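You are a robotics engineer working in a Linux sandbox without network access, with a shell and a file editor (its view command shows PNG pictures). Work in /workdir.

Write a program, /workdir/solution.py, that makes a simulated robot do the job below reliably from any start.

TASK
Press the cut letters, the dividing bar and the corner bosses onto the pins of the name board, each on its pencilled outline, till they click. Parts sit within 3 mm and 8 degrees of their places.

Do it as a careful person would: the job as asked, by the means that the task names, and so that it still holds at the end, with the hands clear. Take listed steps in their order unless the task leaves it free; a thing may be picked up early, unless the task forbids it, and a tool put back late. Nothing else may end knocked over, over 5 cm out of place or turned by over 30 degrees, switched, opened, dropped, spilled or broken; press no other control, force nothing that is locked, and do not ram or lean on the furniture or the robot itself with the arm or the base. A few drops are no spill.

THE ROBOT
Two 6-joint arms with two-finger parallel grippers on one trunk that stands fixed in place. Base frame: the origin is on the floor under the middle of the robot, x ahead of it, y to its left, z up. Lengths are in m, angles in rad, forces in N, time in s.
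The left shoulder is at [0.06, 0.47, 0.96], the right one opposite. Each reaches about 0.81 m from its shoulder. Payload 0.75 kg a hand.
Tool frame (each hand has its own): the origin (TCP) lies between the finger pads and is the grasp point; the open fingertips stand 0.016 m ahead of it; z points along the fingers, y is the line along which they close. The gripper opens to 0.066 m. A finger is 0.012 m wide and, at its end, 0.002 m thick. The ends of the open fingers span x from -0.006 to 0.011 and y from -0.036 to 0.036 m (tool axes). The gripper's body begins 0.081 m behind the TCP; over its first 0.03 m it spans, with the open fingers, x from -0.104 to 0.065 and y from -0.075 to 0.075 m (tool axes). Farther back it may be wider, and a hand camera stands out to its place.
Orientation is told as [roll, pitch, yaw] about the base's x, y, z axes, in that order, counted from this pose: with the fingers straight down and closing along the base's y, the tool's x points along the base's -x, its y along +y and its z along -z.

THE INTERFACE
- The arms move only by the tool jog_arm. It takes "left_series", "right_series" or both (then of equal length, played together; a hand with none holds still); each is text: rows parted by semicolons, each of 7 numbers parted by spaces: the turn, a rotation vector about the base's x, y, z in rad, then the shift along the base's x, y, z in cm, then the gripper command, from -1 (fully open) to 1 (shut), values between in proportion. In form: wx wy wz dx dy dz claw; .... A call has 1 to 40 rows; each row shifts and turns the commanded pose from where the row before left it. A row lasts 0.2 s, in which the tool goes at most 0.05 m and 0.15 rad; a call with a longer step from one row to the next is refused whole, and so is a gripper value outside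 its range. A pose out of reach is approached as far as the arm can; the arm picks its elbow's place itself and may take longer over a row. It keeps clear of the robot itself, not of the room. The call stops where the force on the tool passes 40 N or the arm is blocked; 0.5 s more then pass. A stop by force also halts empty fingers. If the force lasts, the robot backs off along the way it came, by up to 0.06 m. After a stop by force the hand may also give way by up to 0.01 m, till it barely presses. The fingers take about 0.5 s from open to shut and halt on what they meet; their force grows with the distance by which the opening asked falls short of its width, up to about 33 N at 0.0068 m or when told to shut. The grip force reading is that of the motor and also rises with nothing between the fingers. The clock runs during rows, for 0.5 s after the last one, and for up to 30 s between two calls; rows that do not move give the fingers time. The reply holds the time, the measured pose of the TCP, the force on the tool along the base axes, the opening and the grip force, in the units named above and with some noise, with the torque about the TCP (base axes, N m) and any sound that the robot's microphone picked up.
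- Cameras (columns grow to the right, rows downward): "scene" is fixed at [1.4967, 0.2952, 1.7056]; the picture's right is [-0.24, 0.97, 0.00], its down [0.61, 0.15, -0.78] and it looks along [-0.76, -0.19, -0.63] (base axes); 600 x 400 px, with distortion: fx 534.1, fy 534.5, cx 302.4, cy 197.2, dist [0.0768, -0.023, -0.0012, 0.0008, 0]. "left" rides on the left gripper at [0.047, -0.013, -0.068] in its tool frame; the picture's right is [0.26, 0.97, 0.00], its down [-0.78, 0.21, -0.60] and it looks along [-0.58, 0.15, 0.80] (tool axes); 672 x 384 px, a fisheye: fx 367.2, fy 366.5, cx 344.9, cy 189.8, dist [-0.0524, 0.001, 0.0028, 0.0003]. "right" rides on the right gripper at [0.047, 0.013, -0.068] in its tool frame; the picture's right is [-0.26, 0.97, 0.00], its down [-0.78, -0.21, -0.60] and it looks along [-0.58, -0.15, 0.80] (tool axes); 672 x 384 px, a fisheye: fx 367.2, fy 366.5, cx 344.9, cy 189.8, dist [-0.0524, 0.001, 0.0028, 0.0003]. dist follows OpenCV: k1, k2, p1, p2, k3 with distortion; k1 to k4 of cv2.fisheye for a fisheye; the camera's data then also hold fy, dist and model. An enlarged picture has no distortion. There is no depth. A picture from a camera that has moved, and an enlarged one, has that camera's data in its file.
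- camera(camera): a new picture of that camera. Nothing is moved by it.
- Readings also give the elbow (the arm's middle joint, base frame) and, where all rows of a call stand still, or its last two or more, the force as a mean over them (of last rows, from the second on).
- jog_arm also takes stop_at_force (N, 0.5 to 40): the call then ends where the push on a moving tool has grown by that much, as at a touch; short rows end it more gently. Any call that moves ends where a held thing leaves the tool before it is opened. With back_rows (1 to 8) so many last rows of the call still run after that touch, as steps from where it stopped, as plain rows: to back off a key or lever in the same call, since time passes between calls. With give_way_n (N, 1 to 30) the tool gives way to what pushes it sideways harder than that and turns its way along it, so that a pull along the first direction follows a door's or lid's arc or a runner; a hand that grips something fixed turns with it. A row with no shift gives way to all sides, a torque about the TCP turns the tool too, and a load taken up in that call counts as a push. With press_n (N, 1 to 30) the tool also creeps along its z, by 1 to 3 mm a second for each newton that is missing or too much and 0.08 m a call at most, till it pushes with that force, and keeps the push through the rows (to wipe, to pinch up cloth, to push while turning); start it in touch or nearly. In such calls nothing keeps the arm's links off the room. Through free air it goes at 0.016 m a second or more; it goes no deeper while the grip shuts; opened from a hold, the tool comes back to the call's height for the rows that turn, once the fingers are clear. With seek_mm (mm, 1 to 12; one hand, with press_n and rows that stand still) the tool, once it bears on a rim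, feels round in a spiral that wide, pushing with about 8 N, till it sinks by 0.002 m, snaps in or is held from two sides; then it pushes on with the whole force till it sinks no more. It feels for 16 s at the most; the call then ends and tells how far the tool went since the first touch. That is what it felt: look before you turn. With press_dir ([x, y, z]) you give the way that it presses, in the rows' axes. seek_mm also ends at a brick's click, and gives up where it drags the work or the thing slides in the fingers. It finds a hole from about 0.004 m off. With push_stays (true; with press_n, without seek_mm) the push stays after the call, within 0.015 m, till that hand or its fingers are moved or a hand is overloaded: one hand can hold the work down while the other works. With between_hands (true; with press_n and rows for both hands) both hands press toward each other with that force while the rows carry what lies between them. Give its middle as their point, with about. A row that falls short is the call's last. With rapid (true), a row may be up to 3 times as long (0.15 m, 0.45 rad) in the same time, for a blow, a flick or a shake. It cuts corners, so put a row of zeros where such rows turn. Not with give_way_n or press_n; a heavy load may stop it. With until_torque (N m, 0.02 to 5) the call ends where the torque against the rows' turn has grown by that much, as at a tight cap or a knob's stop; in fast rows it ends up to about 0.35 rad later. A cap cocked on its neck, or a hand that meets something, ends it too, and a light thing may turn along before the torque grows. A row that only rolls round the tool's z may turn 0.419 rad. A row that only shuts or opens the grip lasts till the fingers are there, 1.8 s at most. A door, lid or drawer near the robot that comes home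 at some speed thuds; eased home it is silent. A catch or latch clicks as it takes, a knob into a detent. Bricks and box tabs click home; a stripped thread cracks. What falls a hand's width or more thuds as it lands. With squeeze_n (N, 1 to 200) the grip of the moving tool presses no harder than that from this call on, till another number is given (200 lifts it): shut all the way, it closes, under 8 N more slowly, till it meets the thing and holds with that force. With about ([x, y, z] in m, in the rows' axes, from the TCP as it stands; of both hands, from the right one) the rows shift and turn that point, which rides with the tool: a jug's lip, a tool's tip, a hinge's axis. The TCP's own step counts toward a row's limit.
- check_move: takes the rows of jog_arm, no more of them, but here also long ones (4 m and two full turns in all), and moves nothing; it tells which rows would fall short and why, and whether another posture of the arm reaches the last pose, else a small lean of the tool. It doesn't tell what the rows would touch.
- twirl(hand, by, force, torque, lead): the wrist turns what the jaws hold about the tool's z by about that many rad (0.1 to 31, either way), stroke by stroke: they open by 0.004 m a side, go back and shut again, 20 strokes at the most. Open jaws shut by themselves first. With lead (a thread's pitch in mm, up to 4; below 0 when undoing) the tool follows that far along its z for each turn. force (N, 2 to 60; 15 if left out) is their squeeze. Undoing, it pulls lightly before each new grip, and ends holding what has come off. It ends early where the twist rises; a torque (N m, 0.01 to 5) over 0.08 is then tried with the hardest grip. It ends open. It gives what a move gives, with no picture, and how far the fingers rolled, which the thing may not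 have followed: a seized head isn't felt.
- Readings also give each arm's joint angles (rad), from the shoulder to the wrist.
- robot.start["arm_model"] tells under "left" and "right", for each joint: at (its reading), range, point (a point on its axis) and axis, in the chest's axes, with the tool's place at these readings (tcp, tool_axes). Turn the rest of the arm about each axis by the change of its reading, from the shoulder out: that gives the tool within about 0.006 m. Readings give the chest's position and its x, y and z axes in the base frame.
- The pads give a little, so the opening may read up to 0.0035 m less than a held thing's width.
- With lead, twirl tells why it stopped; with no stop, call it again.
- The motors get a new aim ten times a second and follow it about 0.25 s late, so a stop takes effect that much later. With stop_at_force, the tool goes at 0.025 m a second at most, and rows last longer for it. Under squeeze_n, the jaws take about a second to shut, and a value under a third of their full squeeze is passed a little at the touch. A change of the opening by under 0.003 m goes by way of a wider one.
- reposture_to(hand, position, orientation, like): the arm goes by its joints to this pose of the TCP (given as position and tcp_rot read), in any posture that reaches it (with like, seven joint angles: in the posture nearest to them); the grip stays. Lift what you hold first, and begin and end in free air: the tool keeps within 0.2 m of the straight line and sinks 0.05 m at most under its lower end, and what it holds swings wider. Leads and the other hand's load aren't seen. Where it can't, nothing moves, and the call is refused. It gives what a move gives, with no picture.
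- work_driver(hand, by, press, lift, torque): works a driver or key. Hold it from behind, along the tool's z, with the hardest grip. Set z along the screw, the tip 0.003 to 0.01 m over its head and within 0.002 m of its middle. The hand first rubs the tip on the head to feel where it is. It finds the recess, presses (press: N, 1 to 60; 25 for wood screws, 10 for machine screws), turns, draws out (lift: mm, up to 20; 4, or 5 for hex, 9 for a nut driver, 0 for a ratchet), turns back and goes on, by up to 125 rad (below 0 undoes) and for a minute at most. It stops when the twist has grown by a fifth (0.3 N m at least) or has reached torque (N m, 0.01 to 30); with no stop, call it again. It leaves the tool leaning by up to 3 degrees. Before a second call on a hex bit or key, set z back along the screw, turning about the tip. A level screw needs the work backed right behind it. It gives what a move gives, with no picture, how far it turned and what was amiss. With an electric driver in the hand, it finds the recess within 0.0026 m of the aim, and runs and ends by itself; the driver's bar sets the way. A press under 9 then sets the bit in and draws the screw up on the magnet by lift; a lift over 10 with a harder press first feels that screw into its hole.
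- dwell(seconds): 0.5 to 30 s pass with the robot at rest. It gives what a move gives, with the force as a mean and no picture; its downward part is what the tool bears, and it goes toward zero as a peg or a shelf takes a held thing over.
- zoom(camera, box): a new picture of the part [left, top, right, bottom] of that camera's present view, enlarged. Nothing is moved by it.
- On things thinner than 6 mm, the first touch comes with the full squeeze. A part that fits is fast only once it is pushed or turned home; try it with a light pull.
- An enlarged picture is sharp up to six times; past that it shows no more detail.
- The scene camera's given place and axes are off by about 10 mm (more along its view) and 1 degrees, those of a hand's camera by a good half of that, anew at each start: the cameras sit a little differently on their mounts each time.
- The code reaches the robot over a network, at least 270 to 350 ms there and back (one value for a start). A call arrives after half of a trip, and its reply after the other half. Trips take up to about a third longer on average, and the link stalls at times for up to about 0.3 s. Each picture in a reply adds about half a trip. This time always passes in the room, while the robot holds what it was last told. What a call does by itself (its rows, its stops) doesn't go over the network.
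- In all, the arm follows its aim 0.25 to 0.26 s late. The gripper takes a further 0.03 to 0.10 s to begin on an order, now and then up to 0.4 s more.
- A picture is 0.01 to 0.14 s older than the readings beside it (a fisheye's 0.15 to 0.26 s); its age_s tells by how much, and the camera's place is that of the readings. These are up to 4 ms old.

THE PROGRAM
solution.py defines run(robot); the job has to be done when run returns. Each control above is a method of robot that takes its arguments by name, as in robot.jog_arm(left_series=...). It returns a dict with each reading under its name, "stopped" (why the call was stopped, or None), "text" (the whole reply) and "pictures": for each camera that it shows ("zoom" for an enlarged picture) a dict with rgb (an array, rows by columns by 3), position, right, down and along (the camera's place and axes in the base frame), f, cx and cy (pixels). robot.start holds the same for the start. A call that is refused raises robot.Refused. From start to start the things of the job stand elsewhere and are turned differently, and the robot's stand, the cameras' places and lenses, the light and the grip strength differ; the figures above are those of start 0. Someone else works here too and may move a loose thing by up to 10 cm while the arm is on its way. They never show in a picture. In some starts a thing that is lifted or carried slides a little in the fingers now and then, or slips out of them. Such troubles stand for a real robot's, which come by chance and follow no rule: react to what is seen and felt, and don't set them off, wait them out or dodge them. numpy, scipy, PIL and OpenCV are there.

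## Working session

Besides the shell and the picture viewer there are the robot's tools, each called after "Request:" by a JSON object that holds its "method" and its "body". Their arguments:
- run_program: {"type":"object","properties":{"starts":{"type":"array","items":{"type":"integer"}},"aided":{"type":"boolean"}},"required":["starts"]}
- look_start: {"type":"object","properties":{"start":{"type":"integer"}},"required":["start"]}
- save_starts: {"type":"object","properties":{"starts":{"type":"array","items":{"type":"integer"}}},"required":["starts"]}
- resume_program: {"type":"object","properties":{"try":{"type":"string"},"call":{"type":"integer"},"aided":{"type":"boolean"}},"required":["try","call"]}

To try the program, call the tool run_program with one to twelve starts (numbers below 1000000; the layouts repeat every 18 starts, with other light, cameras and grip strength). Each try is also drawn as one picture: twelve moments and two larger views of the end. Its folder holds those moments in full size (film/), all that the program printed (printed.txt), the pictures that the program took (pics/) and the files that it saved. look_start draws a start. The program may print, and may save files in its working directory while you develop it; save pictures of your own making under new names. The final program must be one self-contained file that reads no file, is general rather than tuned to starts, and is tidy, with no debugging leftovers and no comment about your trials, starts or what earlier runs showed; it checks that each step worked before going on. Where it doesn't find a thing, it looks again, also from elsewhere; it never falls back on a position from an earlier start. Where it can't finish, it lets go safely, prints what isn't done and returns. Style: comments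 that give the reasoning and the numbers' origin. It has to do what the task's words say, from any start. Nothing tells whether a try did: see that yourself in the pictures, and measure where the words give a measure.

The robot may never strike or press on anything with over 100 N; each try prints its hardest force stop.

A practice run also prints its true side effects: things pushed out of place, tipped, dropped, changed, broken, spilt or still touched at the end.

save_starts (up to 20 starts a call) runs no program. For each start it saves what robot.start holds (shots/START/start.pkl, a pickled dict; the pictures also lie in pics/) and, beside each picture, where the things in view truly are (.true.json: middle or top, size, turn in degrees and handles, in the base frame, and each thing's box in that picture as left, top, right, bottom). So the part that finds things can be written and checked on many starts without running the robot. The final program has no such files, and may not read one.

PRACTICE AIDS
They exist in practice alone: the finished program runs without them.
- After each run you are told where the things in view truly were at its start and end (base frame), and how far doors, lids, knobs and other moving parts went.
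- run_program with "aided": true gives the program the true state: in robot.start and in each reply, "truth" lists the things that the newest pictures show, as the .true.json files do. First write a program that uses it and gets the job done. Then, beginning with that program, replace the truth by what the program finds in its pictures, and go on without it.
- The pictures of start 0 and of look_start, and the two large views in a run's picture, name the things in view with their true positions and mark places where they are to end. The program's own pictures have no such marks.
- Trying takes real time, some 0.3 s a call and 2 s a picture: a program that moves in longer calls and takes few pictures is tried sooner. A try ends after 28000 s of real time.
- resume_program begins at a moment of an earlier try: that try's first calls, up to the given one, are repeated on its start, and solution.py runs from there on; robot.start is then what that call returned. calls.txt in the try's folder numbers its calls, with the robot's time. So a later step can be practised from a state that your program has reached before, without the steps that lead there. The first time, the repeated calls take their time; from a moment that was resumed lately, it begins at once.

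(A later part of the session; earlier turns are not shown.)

View /workdir/v/sc1.png

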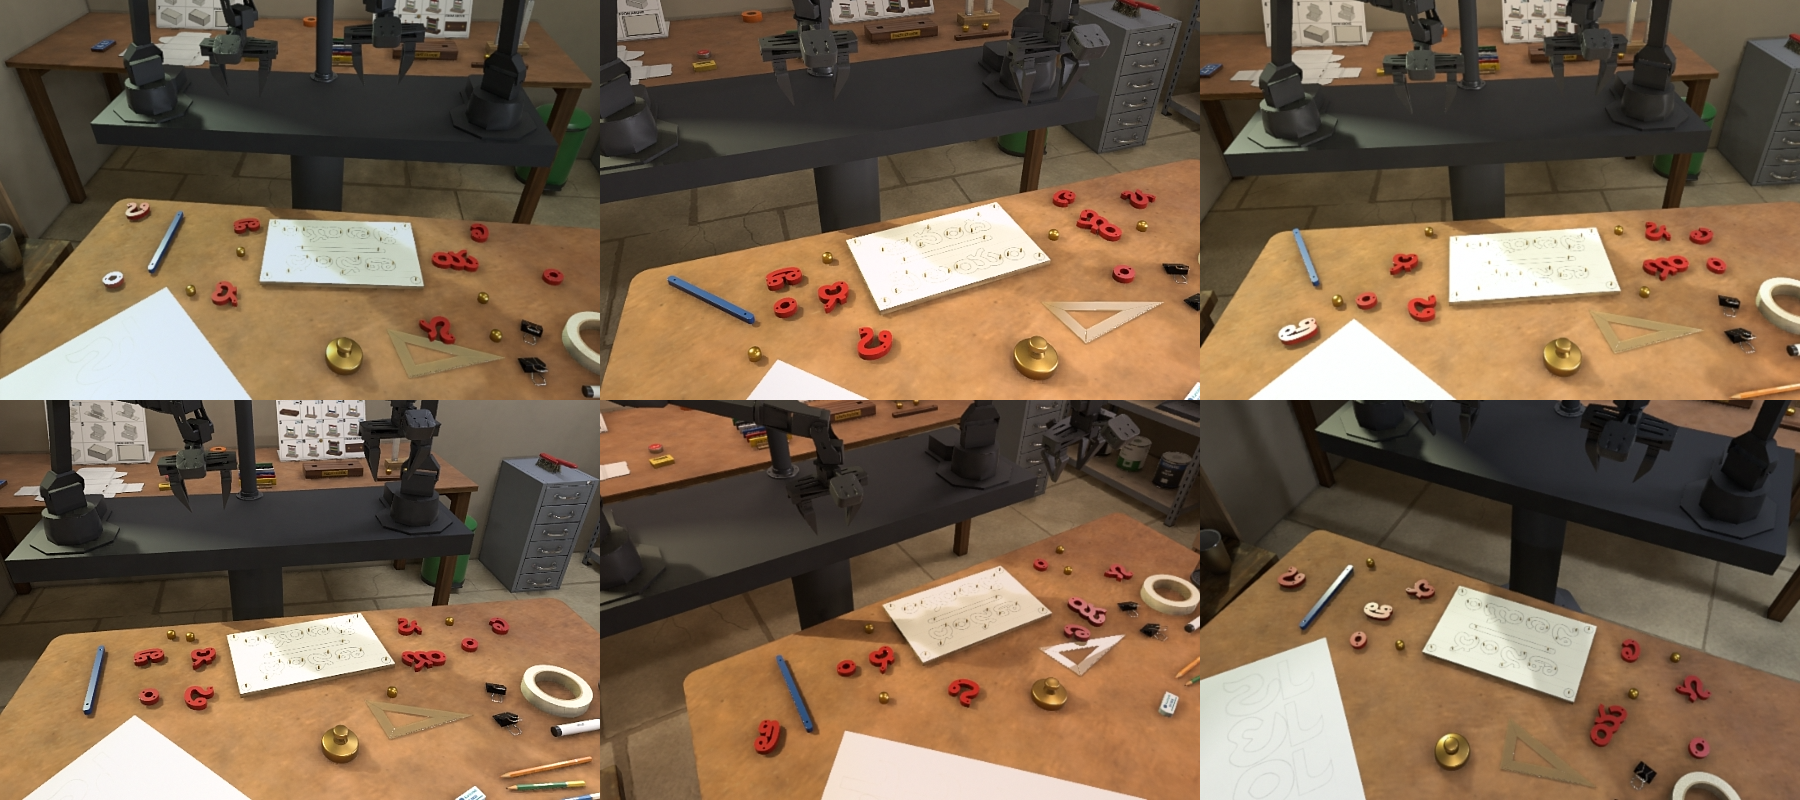

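View /workdir/v/sc2.png

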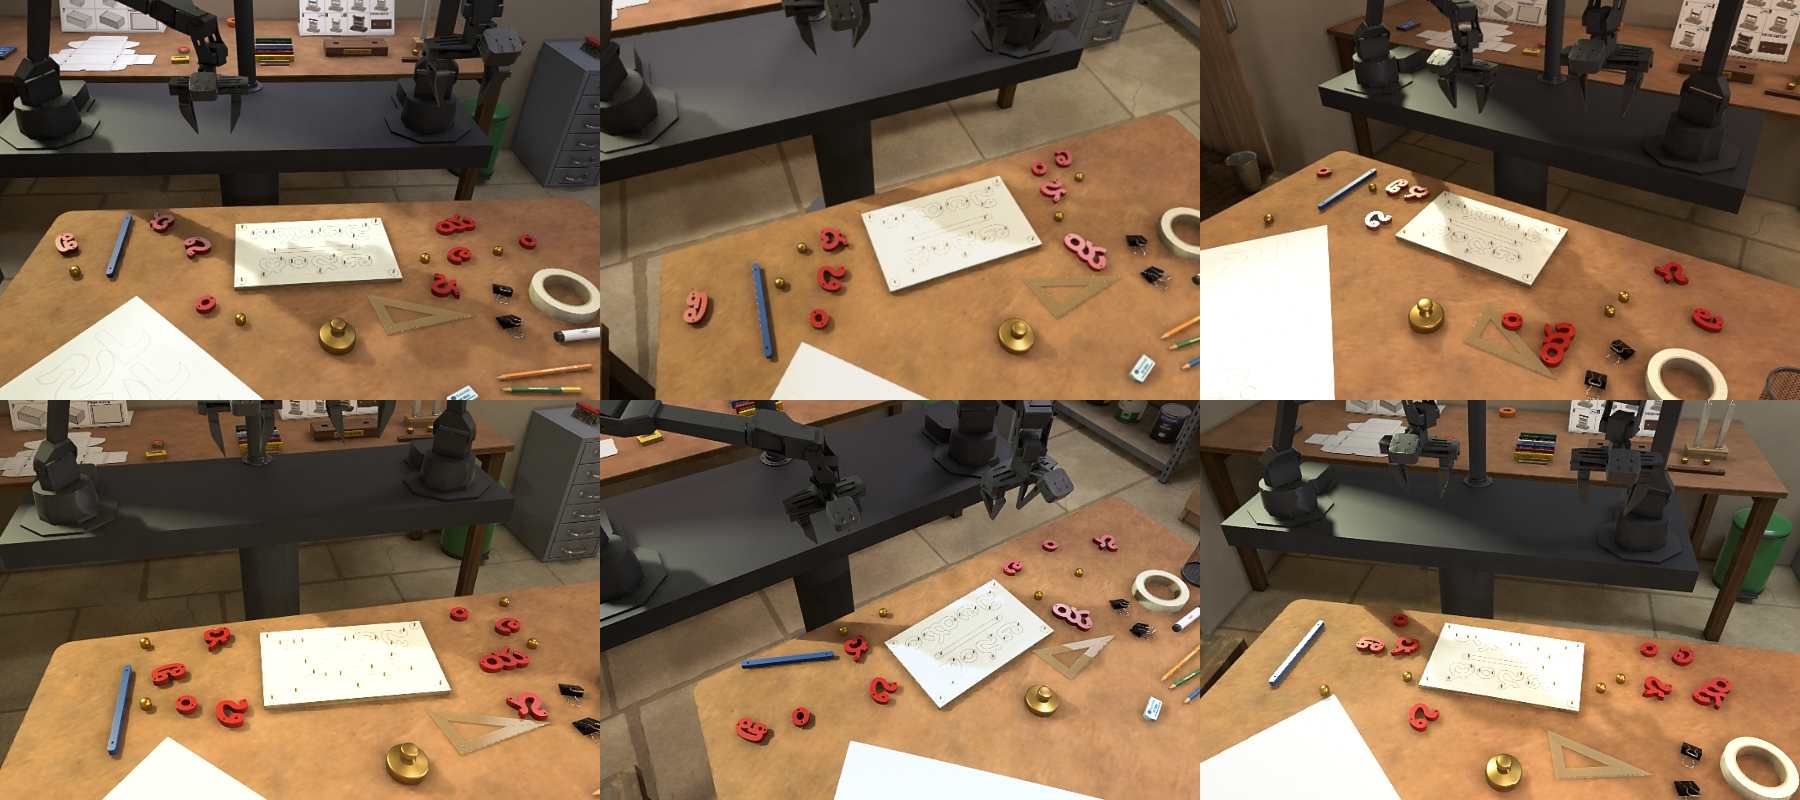

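```bash
cd /workdir; cat > solution.py <<'E'
import numpy as np, pickle
def run(robot):
    print(robot.start.get('truth'))
    out=[]
    for box in ([300,160,500,293],[180,240,360,360],[320,200,420,266],[400,170,500,236],[350,230,450,296],[430,130,550,220]):
        r=robot.zoom(camera='scene',box=box)
        print(r['text'])
        print({k:(v if k!='rgb' else v.shape) for k,v in r['pictures']['zoom'].items()})
    r=robot.jog_arm(right_series='0 0 0 2 2 0 -1;0 0 0 2 2 0 -1')
    print(r['text']); print(r.keys(), r['pictures'].keys())
    r=robot.camera(camera='right')
    print(r['text']); print(r.keys(), r['pictures'].keys())
    r=robot.zoom(camera='right',box=[200,100,400,220])
    print(r['text']); print({k:(v if k!='rgb' else v.shape) for k,v in r['pictures']['zoom'].items()})
    print(r.get('truth'))
    r=robot.check_move(right_series='0 0 0 50 2 0 -1;0 0 0 2 2 0 -1')
    print(r)
    print([a for a in dir(robot)])
E
```

```text
(no output)
```

Request:
{"method": "run_program", "body": {"starts": [1], "aided": true}}

```text
start 1: the program ran to its end; ended at 6 s after 10 calls; force stops 0; side effects: none; picture: runs/002_start1/film.png
truly, at the start (base frame, m): name board middle [0.564, 0.143, 0.75], turned -89.0 degrees; cut letter middle [0.554, -0.292, 0.746], turned -121.0 degrees; cut letter middle [0.423, 0.479, 0.746], turned -84.0 degrees; cut letter middle [0.464, -0.268, 0.746], turned 107.0 degrees; cut letter middle [0.53, -0.084, 0.746], turned -94.0 degrees; cut letter middle [0.624, -0.086, 0.746], turned 116.0 degrees; cut letter middle [0.51, 0.53, 0.746], turned 179.0 degrees; cut letter middle [0.656, 0.37, 0.746], turned 83.0 degrees; cut letter middle [0.503, 0.347, 0.746], turned 155.0 degrees; dividing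 bar middle [0.517, -0.193, 0.746], turned -11.0 degrees; corner boss middle [0.43, -0.124, 0.748], turned 133.0 degrees; corner boss middle [0.425, 0.007, 0.748], turned -59.0 degrees; corner boss middle [0.595, 0.458, 0.748], turned 73.0 degrees; corner boss middle [0.442, 0.553, 0.748], turned -22.0 degrees; clip jaw middle [0.67, 0.487, 0.754], turned to -0.0 degrees (shut 0.0, open 40.0); set square middle [0.693, 0.326, 0.741], turned 102.0 degrees
truly, at the end (base frame, m): name board middle [0.564, 0.143, 0.75], turned -89.0 degrees; cut letter middle [0.554, -0.292, 0.746], turned -121.0 degrees; cut letter middle [0.423, 0.479, 0.746], turned -84.0 degrees; cut letter middle [0.464, -0.268, 0.746], turned 107.0 degrees; cut letter middle [0.53, -0.084, 0.746], turned -94.0 degrees; cut letter middle [0.624, -0.086, 0.746], turned 116.0 degrees; cut letter middle [0.51, 0.53, 0.746], turned 179.0 degrees; cut letter middle [0.656, 0.37, 0.746], turned 83.0 degrees; cut letter middle [0.503, 0.347, 0.746], turned 155.0 degrees; dividing bar middle [0.517, -0.193, 0.746], turned -11.0 degrees; corner boss middle [0.43, -0.124, 0.748], turned 133.0 degrees; corner boss middle [0.425, 0.007, 0.748], turned -59.0 degrees; corner boss middle [0.595, 0.458, 0.748], turned 73.0 degrees; corner boss middle [0.442, 0.553, 0.748], turned -22.0 degrees; clip jaw middle [0.67, 0.487, 0.754], turned to -0.0 degrees (shut 0.0, open 40.0); set square middle [0.693, 0.326, 0.741], turned 102.0 degrees
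truly, parts that move: clip jaw turns from 0 (shut) to 40 (open) degrees: -0 at the start, -0 to -0 on the way, -0 at the end
0.752]}, {'name': 'cut letter', 'centre': [0.423, 0.479, 0.746], 'size': [0.052, 0.052, 0.012], 'yaw': -84.0, 'tilt': 0, 'foot_top_z': [0.74, 0.752]}, {'name': 'cut letter', 'centre': [0.464, -0.268, 0.746], 'size': [0.037, 0.032, 0.012], 'yaw': 107.0, 'tilt': 0, 'foot_top_z': [0.74, 0.752]}, {'name': 'cut letter', 'centre': [0.53, -0.084, 0.746], 'size': [0.051, 0.052, 0.012], 'yaw': -94.0, 'tilt': 0, 'foot_top_z': [0.74, 0.752]}, {'name': 'cut letter', 'centre': [0.624, -0.086, 0.746], 'size': [0.052, 0.051, 0.012], 'yaw': 116.0, 'tilt': 0, 'foot_top_z': [0.74, 0.752]}, {'name': 'cut letter', 'centre': [0.51, 0.53, 0.746], 'size': [0.051, 0.036, 0.012], 'yaw': 179.0, 'tilt': 0, 'foot_top_z': [0.74, 0.752]}, {'name': 'cut letter', 'centre': [0.656, 0.37, 0.746], 'size': [0.09, 0.052, 0.012], 'yaw': 83.0, 'tilt': 0, 'foot_top_z': [0.74, 0.752]}, {'name': 'cut letter', 'centre': [0.503, 0.347, 0.746], 'size': [0.037, 0.032, 0.012], 'yaw': 155.0, 'tilt': 0, 'foot_top_z': [0.74, 0.752]}, {'name': 'dividing bar', 'centre': [0.517, -0.193, 0.746], 'size': [0.19, 0.012, 0.012], 'yaw': -11.0, 'tilt': 0, 'foot_top_z': [0.74, 0.752]}, {'name': 'corner boss', 'centre': [0.43, -0.124, 0.748], 'size': [0.019, 0.019, 0.017], 'yaw': 133.0, 'tilt': 0, 'foot_top_z': [0.74, 0.757]}, {'name': 'corner boss', 'centre': [0.425, 0.007, 0.748], 'size': [0.019, 0.019, 0.017], 'yaw': -59.0, 'tilt': 0, 'foot_top_z': [0.74, 0.757]}, {'name': 'corner boss', 'centre': [0.595, 0.458, 0.748], 'size': [0.019, 0.019, 0.017], 'yaw': 73.0, 'tilt': 0, 'foot_top_z': [0.74, 0.757]}, {'name': 'corner boss', 'centre': [0.442, 0.553, 0.748], 'size': [0.019, 0.019, 0.017], 'yaw': -22.0,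 'tilt': 0, 'foot_top_z': [0.74, 0.757]}, {'name': 'clip jaw', 'centre': [0.67, 0.487, 0.754], 'moves': 'turns', 'axis': [0.34, 0.94, 0.0], 'pivot': [0.673, 0.486, 0.756], 'now': -0.0, 'shut_open': [0.0, 40.0]}, {'name': 'set square', 'centre': [0.693, 0.326, 0.741], 'size': [0.17, 0.098, 0.002], 'yaw': 102.0, 'tilt': 0, 'foot_top_z': [0.74, 0.742]}], 'pictures': {}}
['Refused', '__class__', '__delattr__', '__dict__', '__dir__', '__doc__', '__eq__', '__firstlineno__', '__format__', '__ge__', '__getattr__', '__getattribute__', '__getstate__', '__gt__', '__hash__', '__init__', '__init_subclass__', '__le__', '__lt__', '__module__', '__ne__', '__new__', '__reduce__', '__reduce_ex__', '__repr__', '__setattr__', '__sizeof__', '__static_attributes__', '__str__', '__subclasshook__', '__weakref__', '_answer', '_n', 'start']
```

```bash
cd /workdir; ls -R runs | head -50; cut -c1-700 runs/002_start1/printed.txt | head -120; cat runs/002_start1/calls.txt
```

```text
runs:
002_start1

runs/002_start1:
calls.txt
film
film.png
pics
printed.txt
solution.py

runs/002_start1/film:
00_0s.png
01_0s.png
02_0s.png
03_5s.png
04_5s.png
05_5s.png
06_5s.png
07_5s.png
08_5s.png
09_6s.png
10_6s.png
11_6s.png

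runs/002_start1/pics:
000_left.json
000_left.png
000_right.json
000_right.png
000_scene.json
000_scene.png
001_zoom.json
001_zoom.png
002_zoom.json
002_zoom.png
003_zoom.json
003_zoom.png
004_zoom.json
004_zoom.png
005_zoom.json
005_zoom.png
006_zoom.json
006_zoom.png
008_right.json
008_right.png
009_zoom.json
009_zoom.png
[{'name': 'name board', 'centre': [0.564, 0.143, 0.75], 'size': [0.32, 0.19, 0.021], 'yaw': -89.0, 'tilt': 0, 'foot_top_z': [0.74, 0.761]}, {'name': 'cut letter', 'centre': [0.554, -0.292, 0.746], 'size': [0.06, 0.036, 0.012], 'yaw': -121.0, 'tilt': 0, 'foot_top_z': [0.74, 0.752]}, {'name': 'cut letter', 'centre': [0.423, 0.479, 0.746], 'size': [0.052, 0.052, 0.012], 'yaw': -84.0, 'tilt': 0, 'foot_top_z': [0.74, 0.752]}, {'name': 'cut letter', 'centre': [0.464, -0.268, 0.746], 'size': [0.037, 0.032, 0.012], 'yaw': 107.0, 'tilt': 0, 'foot_top_z': [0.74, 0.752]}, {'name': 'cut letter', 'centre': [0.53, -0.084, 0.746], 'size': [0.051, 0.052, 0.012], 'yaw': -94.0, 'tilt': 0, 'foot_top_z': [0.74,
2.98 times; it has an f, cx and cy of its own
{'position': array([ 1.0329, -0.4748,  1.3762]), 'right': array([0.6045, 0.7966, 0.    ]), 'down': array([ 0.4692, -0.3561, -0.8081]), 'along': array([-0.6437,  0.4885, -0.5891]), 'f': 1422.7, 'cx': 12.7, 'cy': 110.8, 'age_s': 0.077, 'rgb': (396, 600, 3)}
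3.33 times; it has an f, cx and cy of its own
{'position': array([ 1.0329, -0.4748,  1.3762]), 'right': array([0.6045, 0.7966, 0.    ]), 'down': array([ 0.4692, -0.3561, -0.8081]), 'along': array([-0.6437,  0.4885, -0.5891]), 'f': 1587.6, 'cx': 407.1, 'cy': -142.0, 'age_s': 0.045, 'rgb': (396, 600, 3)}
6.01 times; it has an f, cx and cy of its own
{'position': array([ 1.0329, -0.4748,  1.3762]), 'right': array([0.6045, 0.7966, 0.    ]), 'down': array([ 0.4692, -0.3561, -0.8081]), 'along': array([-0.6437,  0.4885, -0.5891]), 'f': 2864.8, 'cx': -104.1, 'cy': -16.8, 'age_s': 0.04, 'rgb': (396, 600, 3)}
6.02 times; it has an f, cx and cy of its own
{'position': array([ 1.0329, -0.4748,  1.3762]), 'right': array([0.6045, 0.7966, 0.    ]), 'down': array([ 0.4692, -0.3561, -0.8081]), 'along': array([-0.6437,  0.4885, -0.5891]), 'f': 2871.9, 'cx': -580.0, 'cy': 162.9, 'age_s': 0.092, 'rgb': (396, 600, 3)}
6.02 times; it has an f, cx and cy of its own
{'position': array([ 1.0329, -0.4748,  1.3762]), 'right': array([0.6045, 0.7966, 0.    ]), 'down': array([ 0.4692, -0.3561, -0.8081]), 'along': array([-0.6437,  0.4885, -0.5891]), 'f': 2868.3, 'cx': -283.2, 'cy': -196.2, 'age_s': 0.087, 'rgb': (396, 600, 3)}
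4.43 times; it has an f, cx and cy of its own
{'position': array([ 1.0329, -0.4748,  1.3762]), 'right': array([0.6045, 0.7966, 0.    ]), 'down': array([ 0.4692, -0.3561, -0.8081]), 'along': array([-0.6437,  0.4885, -0.5891]), 'f': 2113.9, 'cx': -519.0, 'cy': 295.2, 'age_s': 0.082, 'rgb': (396, 600, 3)}
time: 3.9
left_position: [0.4453, 0.3351, 0.9986]
left_tcp_rot: [0.005, 0.01, -0.002]
left_force: [-0.2, 0.6, 0.1]
left_wrist_torque: [-0.07, -0.08, 0.0]
left_grip_width: 0.0661
left_finger_force: 0.0
left_joint angles: [0.337, 0.187, 0.0, 1.538, -0.002, 1.431, 0.335]
left_elbow: [0.1701, 0.4324, 1.2463]
right_position: [0.3139, -0.0011, 1.047]
right_tcp_rot: [0.004, -0.004, 0.003]
right_force: [-5.7, -7.3, -3.2]
right_wrist_torque: [0.2, -0.04, 0.01]
right_grip_width: 0.0658
right_finger_force: 0.1
right_joint angles: [1.075, 0.819, 0.0, 0.319, -0.002, 1.998, 1.072]
right_elbow: [0.1853, -0.2401, 1.1225]
right hand out of reach, approached as far as the arm can: row 2 (row 2: the arm is stretched; short by 0.019 m and 0.0 rad)
right joints allow a turn about the tool's z of: [1.92, -4.014]
chest position: [-0.0001, -0.0001, 0.96]
chest axes: [[1.0, 0.0, 0.0], [0.0, 1.0, 0.0], [0.0, 0.0, 1.0]]
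dict_keys(['stopped', 'text', 'time', 'left_position', 'left_tcp_rot', 'left_force', 'left_wrist_torque', 'left_grip_width', 'left_finger_force', 'left_joint angles', 'left_elbow', 'right_position', 'right_tcp_rot', 'right_force', 'right_wrist_torque', 'right_grip_width', 'right_finger_force', 'right_joint angles', 'right_elbow', 'right hand out of reach, approached as far as the arm can', "right joints allow a turn about the tool's z of", 'chest position', 'chest axes', 'truth', 'pictures']) dict_keys([])
taken
dict_keys(['stopped', 'text', 'taken', 'truth', 'pictures']) dict_keys(['right'])
3.12 times; it has an f, cx and cy of its own
{'position': array([0.2657, 0.0108, 1.1119]), 'right': array([ 0.2528,  0.9675, -0.0068]), 'down': array([ 0.7765, -0.1986,  0.598 ]), 'along': array([ 0.5773, -0.1565, -0.8014]), 'f': 1145.5, 'cx': 494.3, 'cy': 439.0, 'age_s': 0.211, 'rgb': (672, 672, 3)}
[{'name': 'name board', 'centre': [0.564, 0.143, 0.75], 'size': [0.32, 0.19, 0.021], 'yaw': -89.0, 'tilt': 0, 'foot_top_z': [0.74, 0.761]}, {'name': 'cut letter', 'centre': [0.554, -0.292, 0.746], 'size': [0.06, 0.036, 0.012], 'yaw': -121.0, 'tilt': 0, 'foot_top_z': [0.74, 0.752]}, {'name': 'cut letter', 'centre': [0.423, 0.479, 0.746], 'size': [0.052, 0.052, 0.012], 'yaw': -84.0, 'tilt': 0, 'foot_top_z': [0.74, 0.752]}, {'name': 'cut letter', 'centre': [0.464, -0.268, 0.746], 'size': [0.037, 0.032, 0.012], 'yaw': 107.0, 'tilt': 0, 'foot_top_z': [0.74, 0.752]}, {'name': 'cut letter', 'centre': [0.53, -0.084, 0.746], 'size': [0.051, 0.052, 0.012], 'yaw': -94.0, 'tilt': 0, 'foot_top_z': [0.74,
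{'stopped': None, 'text': 'right hand would fall short: row 1, 2 (row 1: the arm is stretched; short by 0.498 m and 0.0 rad; no clear posture reaches the last pose from here)', 'right hand would fall short': 'row 1, 2 (row 1: the arm is stretched; short by 0.498 m and 0.0 rad; no clear posture reaches the last pose from here)', 'truth': [{'name': 'name board', 'centre': [0.564, 0.143, 0.75], 'size': [0.32, 0.19, 0.021], 'yaw': -89.0, 'tilt': 0, 'foot_top_z': [0.74, 0.761]}, {'name': 'cut letter', 'centre': [0.554, -0.292, 0.746], 'size': [0.06, 0.036, 0.012], 'yaw': -121.0, 'tilt': 0, 'foot_top_z': [0.74, 0.752]}, {'name': 'cut letter', 'centre': [0.423, 0.479, 0.746], 'size': [0.052, 0.052,
['Refused', '__class__', '__delattr__', '__dict__', '__dir__', '__doc__', '__eq__', '__firstlineno__', '__format__', '__ge__', '__getattr__', '__getattribute__', '__getstate__', '__gt__', '__hash__', '__init__', '__init_subclass__', '__le__', '__lt__', '__module__', '__ne__', '__new__', '__reduce__', '__reduce_ex__', '__repr__', '__setattr__', '__sizeof__', '__static_attributes__', '__str__', '__subclasshook__', '__weakref__', '_answer', '_n', 'start']
1 0.2 s zoom
2 0.7 s zoom
3 1.1 s zoom
4 1.6 s zoom
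5 2.1 s zoom
6 2.5 s zoom
7 3.9 s jog_arm
8 4.2 s camera
9 4.8 s zoom
10 5.3 s check_move
```

```bash
cd /workdir; python3 -c "
import cv2,numpy as np
ims=[cv2.imread(f'runs/002_start1/pics/00{i}_zoom.png') for i in range(1,7)]
cv2.imwrite('v/a.png',np.vstack([np.hstack(ims[:3]),np.hstack(ims[3:])]))
a=cv2.imread('runs/002_start1/pics/008_right.png'); b=cv2.imread('runs/002_start1/pics/009_zoom.png')
cv2.imwrite('v/b.png',np.hstack([np.vstack([a,np.zeros((672-384,672,3),np.uint8)]),b]))
"; cat runs/002_start1/pics/008_right.json runs/002_start1/pics/009_zoom.json
```

```text
{"position": [0.2654, 0.0108, 1.1102], "right": [0.253, 0.9674, -0.0104], "down": [0.7775, -0.1969, 0.5973], "along": [0.5758, -0.1591, -0.8019], "f": 367.2, "cx": 344.9, "cy": 189.8, "fy": 366.5, "dist": [-0.0524, 0.001, 0.0028, 0.0003], "model": "fisheye", "age_s": 0.19}{"position": [0.2657, 0.0108, 1.1119], "right": [0.2528, 0.9675, -0.0068], "down": [0.7765, -0.1986, 0.598], "along": [0.5773, -0.1565, -0.8014], "f": 1145.5, "cx": 494.3, "cy": 439.0, "age_s": 0.211}
```

View /workdir/v/a.png

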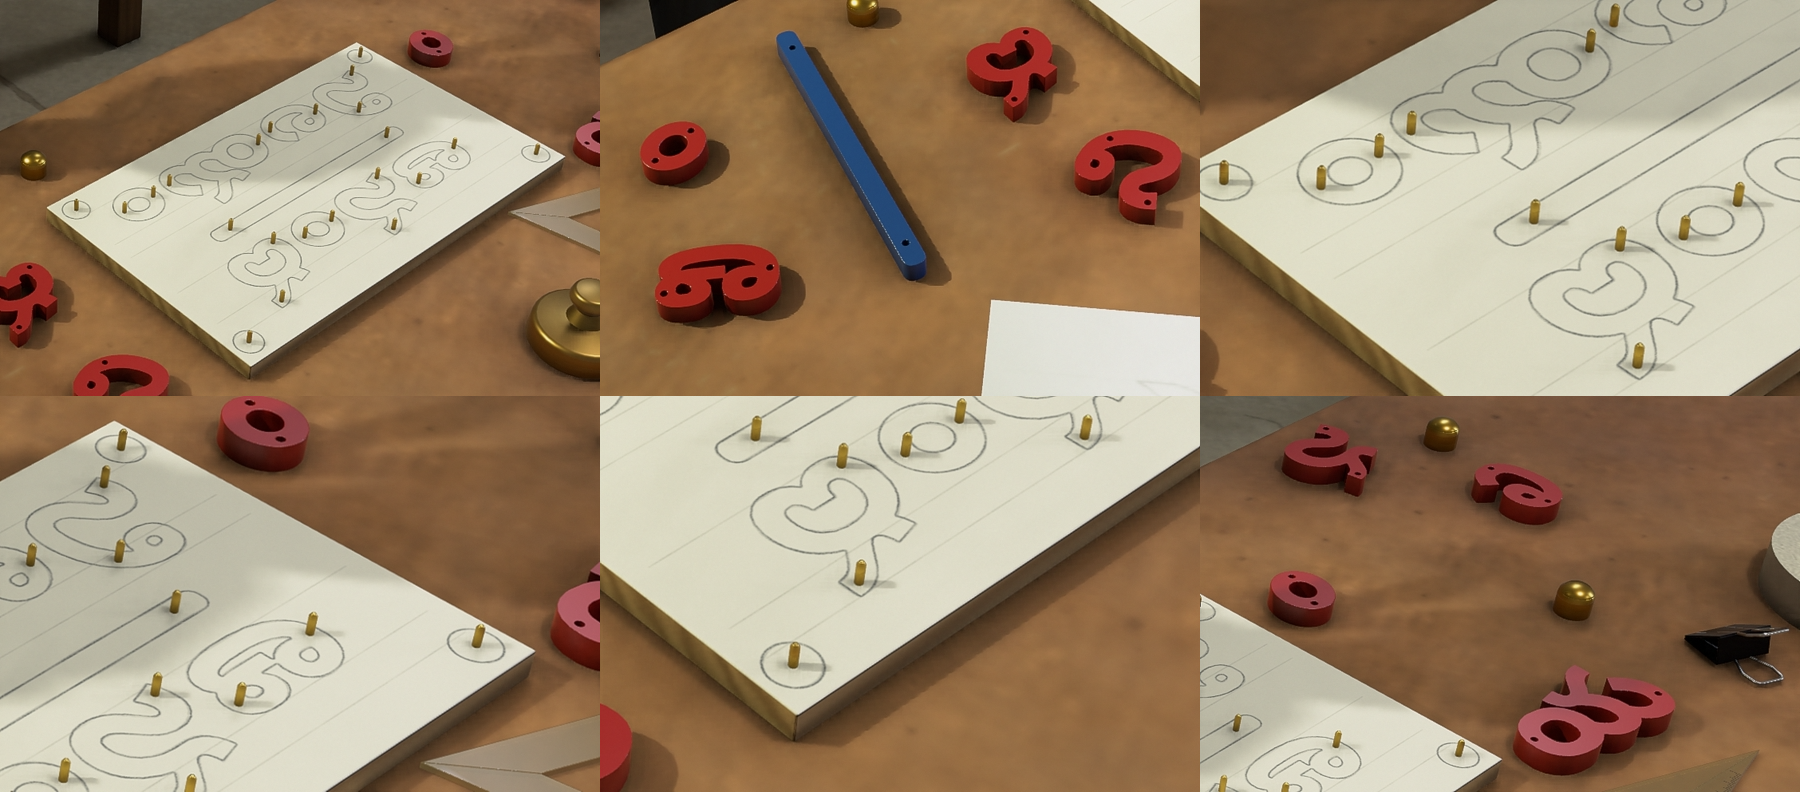

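View /workdir/v/b.png

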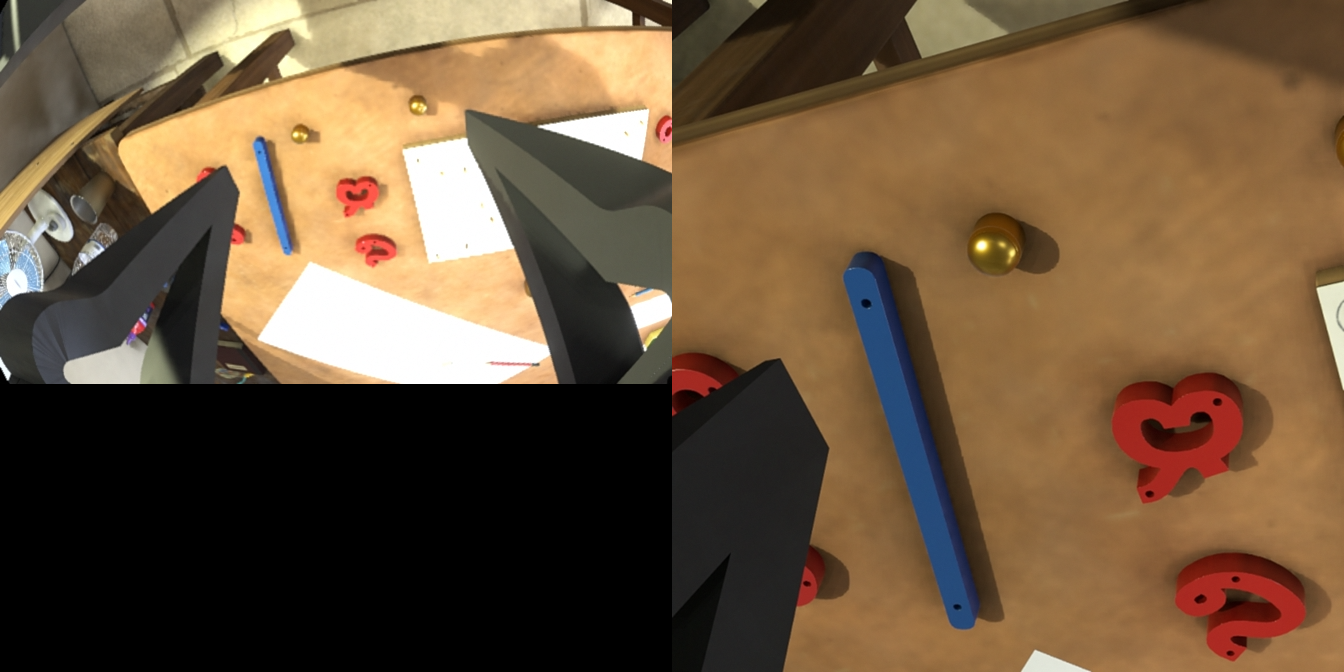

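```bash
mkdir -p /workdir/dev; cd /workdir/dev; cat > kin.py <<'E'
import numpy as np, pickle, cv2, time
from scipy.spatial.transform import Rotation as Rot
DOWN=np.diag([-1.,1,-1])
SIGN={'left':-1.,'right':1.}
SH={'left':np.array([.06,.47,.96]),'right':np.array([.06,-.47,.96])}
UP=np.hypot(.3,.06); BEND=np.arctan2(.06,.3); FORE=.3; HAND=.1997
def Rz(a): c,s=np.cos(a),np.sin(a); return np.array([[c,-s,0],[s,c,0],[0,0,1.]])
def Ry(a): c,s=np.cos(a),np.sin(a); return np.array([[c,0,s],[0,1.,0],[-s,0,c]])
def Rx(a): c,s=np.cos(a),np.sin(a); return np.array([[1.,0,0],[0,c,-s],[0,s,c]])
def T_(R=np.eye(3),p=(0,0,0)):
    T=np.eye(4);T[:3,:3]=R;T[:3,3]=p;return T
inv=np.linalg.inv
def rv(R): return Rot.from_matrix(R).as_rotvec()
def ex(w): return Rot.from_rotvec(w).as_matrix()
def fk(h,q):
    s=SIGN[h]; A=Rz(s*q[0]); 
    w=SH[h]+A@(Ry(q[1]+BEND)[:,2]*UP+Ry(q[1]+q[2])[:,2]*FORE)
    R=A@Ry(q[1]+q[2])@Rz(s*q[3])@Ry(q[4])@Rz(s*q[5])
    return T_(R,w+R[:,2]*HAND)
def ik(h,T):
    s=SIGN[h]; w=T[:3,3]-T[:3,2]*HAND-SH[h]
    hd=np.arctan2(w[1],w[0]); r=np.hypot(w[0],w[1]); d=np.linalg.norm(w)
    e=np.arccos(np.clip((d*d-UP**2-FORE**2)/(2*UP*FORE),-1,1))
    a=np.arctan2(r,w[2])-np.arctan2(FORE*np.sin(e),UP+FORE*np.cos(e))
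    q2=a-BEND; q3=e+BEND
    M=(Rz(hd)@Ry(q2+q3)).T@T[:3,:3]
    return np.array([s*hd,q2,q3,s*np.arctan2(M[1,2],M[0,2]),np.arccos(np.clip(M[2,2],-1,1)),s*np.arctan2(M[2,1],-M[2,0])])
def pose(r,h):
    a=r[h+'_tcp_rot']; return T_(Rz(a[2])@Ry(a[1])@Rx(a[0])@DOWN,r[h+'_position'])
def joints(r,h): return np.delete(np.array(r[h+'_joint angles']),2)
def tool(p,head,tilt,flip=0.):
    return T_(Rz(head)@Ry(-tilt)@DOWN@Rz(flip),p)
class Arm:
    def __init__(s,robot,h):
        s.robot=robot;s.h=h;s.r=robot.start;s.cmd=pose(s.r,h);s.g=-1.;s.log=[]
    def rows(s,Ts,g=None,**kw):
        if g is not None:s.g=g
        out=[]
        for i in range(0,len(Ts),40):
            out=[]
            for T in Ts[i:i+40]:
                w=rv(T[:3,:3]@s.cmd[:3,:3].T);d=(T[:3,3]-s.cmd[:3,3])*100
                out.append(' '.join('%.6f'%v for v in (*w,*d,s.g)));s.cmd=T
            s.r=s.robot.jog_arm(**{s.h+'_series':';'.join(out)},**kw)
            s.r.pop('pictures',None)
            s.log.append((s.cmd.copy(),s.r))
            if s.r['stopped']:print('STOPPED',s.r['text']);break
        return s.r
    def line(s,T,v=.03,w=.12,still=0,**kw):
        a=s.cmd;wv=rv(T[:3,:3]@a[:3,:3].T);d=T[:3,3]-a[:3,3]
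        n=max(1,int(np.ceil(max(np.linalg.norm(d)/v,np.linalg.norm(wv)/w))))
        return s.rows([T_(ex(wv*k/n)@a[:3,:3],a[:3,3]+d*k/n) for k in range(1,n+1)]+[T]*still,**kw)
    def jmove(s,T,still=0,**kw):
        q0=ik(s.h,s.cmd);q1=ik(s.h,T)
        n=1
        while True:
            Ts=[fk(s.h,q0+(q1-q0)*k/n) for k in range(n+1)]
            if all(np.linalg.norm(a[:3,3]-b[:3,3])<.04 and np.linalg.norm(rv(a[:3,:3].T@b[:3,:3]))<.14 for a,b in zip(Ts,Ts[1:])):break
            n+=1
        return s.rows(Ts[1:]+[T]*still,**kw)
    def show(s,tag=''):
        m=pose(s.r,s.h)
        print(tag,'t',s.r['time'],'err mm',np.round((m[:3,3]-s.cmd[:3,3])*1e3,1),'dq mrad',np.round((ik(s.h,m)-ik(s.h,s.cmd))*1e3,1),'q',joints(s.r,s.h),'F',s.r[s.h+'_force'],'w',s.r[s.h+'_grip_width'])
E
python3 - <<'E'
from kin import *
for i in range(0,18,3):
    d=pickle.load(open(f'../shots/{i}/start.pkl','rb'))
    for h in SH:
        T=pose(d,h);q=joints(d,h)
        print(i,h,np.round((fk(h,q)-T)[:3,3]*1e3,1),np.round((ik(h,T)-q)*1e3,1),d['arm_model'][h]['point'][1],d['chest position'],T[:3,3], d['pictures'][h]['f'],d['pictures'][h]['cx'])
    print(d['pictures']['scene']['position'],d['pictures']['scene']['f'])
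E
cat > e1.py <<'E'
def run(robot):
    np.set_printoptions(suppress=True,linewidth=200)
    a=Arm(robot,'left')
    a.line(a.cmd,still=2);a.show('still')
    a.line(a.cmd,still=2);a.show('still')
    T=tool([.53,.17,.90],-.55,np.radians(35))
    a.jmove(T,still=2);a.show('moved')
    a.line(a.cmd,still=2);a.show('still')
    a.line(a.cmd,still=10);a.show('still')
    for ax in range(3):
        for d in [1]*7+[-1]*12+[1]*5:
            T=a.cmd.copy();T[ax,3]+=d*.002;a.line(T);a.show('ax%d %d'%(ax,d))
    for box in ([0,0,672,384],[150,0,534,384],[200,0,500,200],[300,100,364,164],[0,0,200,200]):
        r=robot.zoom(camera='left',box=box);print(box,r['text'],{k:(v if k!='rgb' else v.shape) for k,v in r['pictures']['zoom'].items()})
    T=tool([.53,.17,.90],-.55,np.radians(35),2.9)
    a.jmove(T,still=2);a.show('flipped')
    r=robot.camera(camera='left')
    r=robot.camera(camera='scene')
    r=robot.zoom(camera='left',box=[150,0,534,384])
    r=robot.zoom(camera='scene',box=[300,0,600,200])
    pickle.dump(a.log,open('log.pkl','wb'))
E
cat kin.py e1.py > ../solution.py
```

```text
0 left [ 0.3 -0.  -0.1] [ 0.8 -1.3  1.2 -0.5 -0.9  0.7] [0.06, 0.47, 0.0] [0.0001, -0.0001, 0.9598] [0.3065 0.1781 1.0766] 367.2 344.9
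0 right [0.5 0.3 0.4] [ 0.8 -1.1  3.  -0.5 -1.1  0.8] [0.06, -0.47, 0.0] [0.0001, -0.0001, 0.9598] [ 0.3383 -0.1041  0.9734] 367.2 344.9
[1.4967 0.2952 1.7056] 534.1
3 left [ 0.4 -0.2 -0.2] [ 0.8 -2.7  2.5 -1.1 -1.4  2.7] [0.06, 0.47, 0.0] [0.0001, -0.0, 0.9602] [0.3599 0.3033 1.04  ] 367.2 344.9
3 right [-0.5  0.1 -0.3] [-0.4 -0.1 -0.8 -1.2  0.5 -0.6] [0.06, -0.47, 0.0] [0.0001, -0.0, 0.9602] [ 0.2891 -0.0059  0.9498] 367.2 344.9
[1.0516 0.392  1.4338] 520.7
6 left [ 0.2 -0.3 -0.1] [ 0.3 -2.4  2.9 -0.5 -2.   0.2] [0.06, 0.47, 0.0] [0.0, 0.0001, 0.9601] [0.3194 0.1536 1.0555] 367.2 344.9
6 right [ 0.3  0.4 -0.3] [ 0.2 -2.2  2.1 -0.4 -0.3 -0.8] [0.06, -0.47, 0.0] [0.0, 0.0001, 0.9601] [ 0.3305 -0.1277  1.0227] 367.2 344.9
[1.2362 0.1108 1.4416] 458.4
9 left [ 0.5 -0.3  0.4] [-0.  -1.5  3.1  0.  -0.5  0.8] [0.06, 0.47, 0.0] [0.0001, -0.0, 0.9601] [0.3744 0.2854 1.0786] 367.2 344.9
9 right [-0.2  0.5  0.5] [-0.5  0.   1.5 -1.  -0.  -0.6] [0.06, -0.47, 0.0] [0.0001, -0.0, 0.9601] [ 0.3405 -0.097   1.0179] 367.2 344.9
[ 1.2681 -0.0156  1.3721] 457.7
12 left [-0.1  0.3 -0.4] [ 0.1 -1.6  0.8  1.  -2.2 -0. ] [0.06, 0.47, 0.0] [-0.0001, 0.0, 0.9598] [0.4368 0.3867 1.0752] 367.2 344.9
12 right [ 0.1  0.2 -0.4] [ 0.5 -2.5  2.7 -1.2 -2.2  0.7] [0.06, -0.47, 0.0] [-0.0001, 0.0, 0.9598] [ 0.2832 -0.0603  0.9507] 367.2 344.9
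[1.2148 0.0551 1.4245] 494.7
15 left [ 0.  -0.9  0.4] [-1.5 -2.4  4.8  0.3 -2.1  0.5] [0.06, 0.47, 0.0] [-0.0001, -0.0002, 0.96] [0.3155 0.1618 1.0787] 367.2 344.9
15 right [-0.1  0.4  0.2] [ 0.  -1.2  2.5 -1.4 -0.8 -0.2] [0.06, -0.47, 0.0] [-0.0001, -0.0002, 0.96] [ 0.2838 -0.0597  1.0523] 367.2 344.9
[ 1.2582 -0.1084  1.4093] 516.8
```

Request:
{"method": "run_program", "body": {"starts": [1]}}

```text
start 1: the program ran to its end; ended at 94 s after 87 calls; force stops 0; side effects: none; picture: runs/003_start1/film.png
truly, at the start (base frame, m): name board middle [0.564, 0.143, 0.75], turned -89.0 degrees; cut letter middle [0.554, -0.292, 0.746], turned -121.0 degrees; cut letter middle [0.423, 0.479, 0.746], turned -84.0 degrees; cut letter middle [0.464, -0.268, 0.746], turned 107.0 degrees; cut letter middle [0.53, -0.084, 0.746], turned -94.0 degrees; cut letter middle [0.624, -0.086, 0.746], turned 116.0 degrees; cut letter middle [0.51, 0.53, 0.746], turned 179.0 degrees; cut letter middle [0.656, 0.37, 0.746], turned 83.0 degrees; cut letter middle [0.503, 0.347, 0.746], turned 155.0 degrees; dividing bar middle [0.517, -0.193, 0.746], turned -11.0 degrees; corner boss middle [0.43, -0.124, 0.748], turned 133.0 degrees; corner boss middle [0.425, 0.007, 0.748], turned -59.0 degrees; corner boss middle [0.595, 0.458, 0.748], turned 73.0 degrees; corner boss middle [0.442, 0.553, 0.748], turned -22.0 degrees; clip jaw middle [0.67, 0.487, 0.754], turned to -0.0 degrees (shut 0.0, open 40.0); set square middle [0.693, 0.326, 0.741], turned 102.0 degrees
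truly, at the end (base frame, m): name board middle [0.564, 0.143, 0.75], turned -89.0 degrees; cut letter middle [0.554, -0.292, 0.746], turned -121.0 degrees; cut letter middle [0.423, 0.479, 0.746], turned -84.0 degrees; cut letter middle [0.464, -0.268, 0.746], turned 107.0 degrees; cut letter middle [0.53, -0.084, 0.746], turned -94.0 degrees; cut letter middle [0.624, -0.086, 0.746], turned 116.0 degrees; cut letter middle [0.51, 0.53, 0.746], turned 179.0 degrees; cut letter middle [0.656, 0.37, 0.746], turned 83.0 degrees; cut letter middle [0.503, 0.347, 0.746], turned 155.0 degrees; dividing bar middle [0.517, -0.193, 0.746], turned -11.0 degrees; corner boss middle [0.43, -0.124, 0.748], turned 133.0 degrees; corner boss middle [0.425, 0.007, 0.748], turned -59.0 degrees; corner boss middle [0.595, 0.458, 0.748], turned 73.0 degrees; corner boss middle [0.442, 0.553, 0.748], turned -22.0 degrees; set square middle [0.693, 0.326, 0.741], turned 102.0 degrees; paper weight middle [0.765, 0.165, 0.763], turned 90.0 degrees
truly, parts that move: clip jaw turns from 0 (shut) to 40 (open) degrees: -0 at the start, -0 to -0 on the way, -0 at the end
q mrad [ -3.   -6.3  10.   22.2 -11.2 -26.6] q [ 0.569  0.44   1.656 -0.009  0.428  0.019] F [3.3, -2.4, 1.0] w 0.0661
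ax2 1 t 80.7 err mm [-1.2  0.5 -1.5] dq mrad [ -3.   -2.7  12.6  21.9 -15.4 -26.4] q [ 0.569  0.44   1.658 -0.009  0.428  0.019] F [1.5, -0.9, -0.1] w 0.0661
ax2 1 t 81.8 err mm [-2.   0.9 -4.3] dq mrad [ -2.8   0.7  15.4  21.6 -16.5 -25.8] q [ 0.569  0.44   1.658 -0.009  0.433  0.019] F [-0.7, 0.3, -0.6] w 0.0661
ax2 1 t 82.8 err mm [-2.5  1.3 -7.1] dq mrad [ -3.    4.8  16.9  21.7 -17.2 -25.9] q [ 0.569  0.44   1.658 -0.009  0.44   0.019] F [-1.3, 2.1, -2.1] w 0.0661
ax2 1 t 83.8 err mm [-3.2  1.8 -9.3] dq mrad [ -3.1   7.   19.9  21.7 -18.3 -26. ] q [ 0.569  0.44   1.658 -0.009  0.443  0.019] F [-3.4, 1.2, -2.2] w 0.0661
[0, 0, 672, 384] 0.43 times; it has an f, cx and cy of its own {'position': array([0.4544, 0.202 , 0.9211]), 'right': array([ 0.332 ,  0.9315, -0.1488]), 'down': array([0.3663, 0.018 , 0.9303]), 'along': array([ 0.8693, -0.3634, -0.3352]), 'f': 156.7, 'cx': 335.8, 'cy': 335.8, 'age_s': 0.241, 'rgb': (672, 672, 3)}
[150, 0, 534, 384] 1.35 times; it has an f, cx and cy of its own {'position': array([0.4545, 0.2019, 0.9212]), 'right': array([ 0.3321,  0.9315, -0.1488]), 'down': array([0.3661, 0.0181, 0.9304]), 'along': array([ 0.8693, -0.3634, -0.335 ]), 'f': 494.5, 'cx': 342.6, 'cy': 330.7, 'age_s': 0.216, 'rgb': (672, 672, 3)}
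[200, 0, 500, 200] 1.84 times; it has an f, cx and cy of its own {'position': array([0.4545, 0.2019, 0.9213]), 'right': array([ 0.3321,  0.9314, -0.1489]), 'down': array([0.366 , 0.0182, 0.9305]), 'along': array([ 0.8694, -0.3635, -0.3348]), 'f': 677.2, 'cx': 322.4, 'cy': 539.9, 'age_s': 0.222, 'rgb': (672, 672, 3)}
[300, 100, 364, 164] 6.83 times; it has an f, cx and cy of its own {'position': array([0.4546, 0.2019, 0.9214]), 'right': array([ 0.3322,  0.9314, -0.1489]), 'down': array([0.3659, 0.0182, 0.9305]), 'along': array([ 0.8694, -0.3635, -0.3346]), 'f': 2506.8, 'cx': 427.1, 'cy': 740.7, 'age_s': 0.213, 'rgb': (672, 672, 3)}
[0, 0, 200, 200] 0.84 times; it has an f, cx and cy of its own {'position': array([0.4546, 0.2018, 0.9214]), 'right': array([ 0.3322,  0.9314, -0.1489]), 'down': array([0.3657, 0.0183, 0.9306]), 'along': array([ 0.8695, -0.3636, -0.3345]), 'f': 306.9, 'cx': 658.1, 'cy': 658.1, 'age_s': 0.229, 'rgb': (672, 672, 3)}
flipped t 91.6 err mm [-1.9  2.6 -2.3] dq mrad [  0.3   8.4 -23.6 -10.3  58.8  14.8] q [ 0.572  0.44   1.616 -0.037  0.518 -2.843] F [-5.2, 3.9, -1.2] w 0.0661
```

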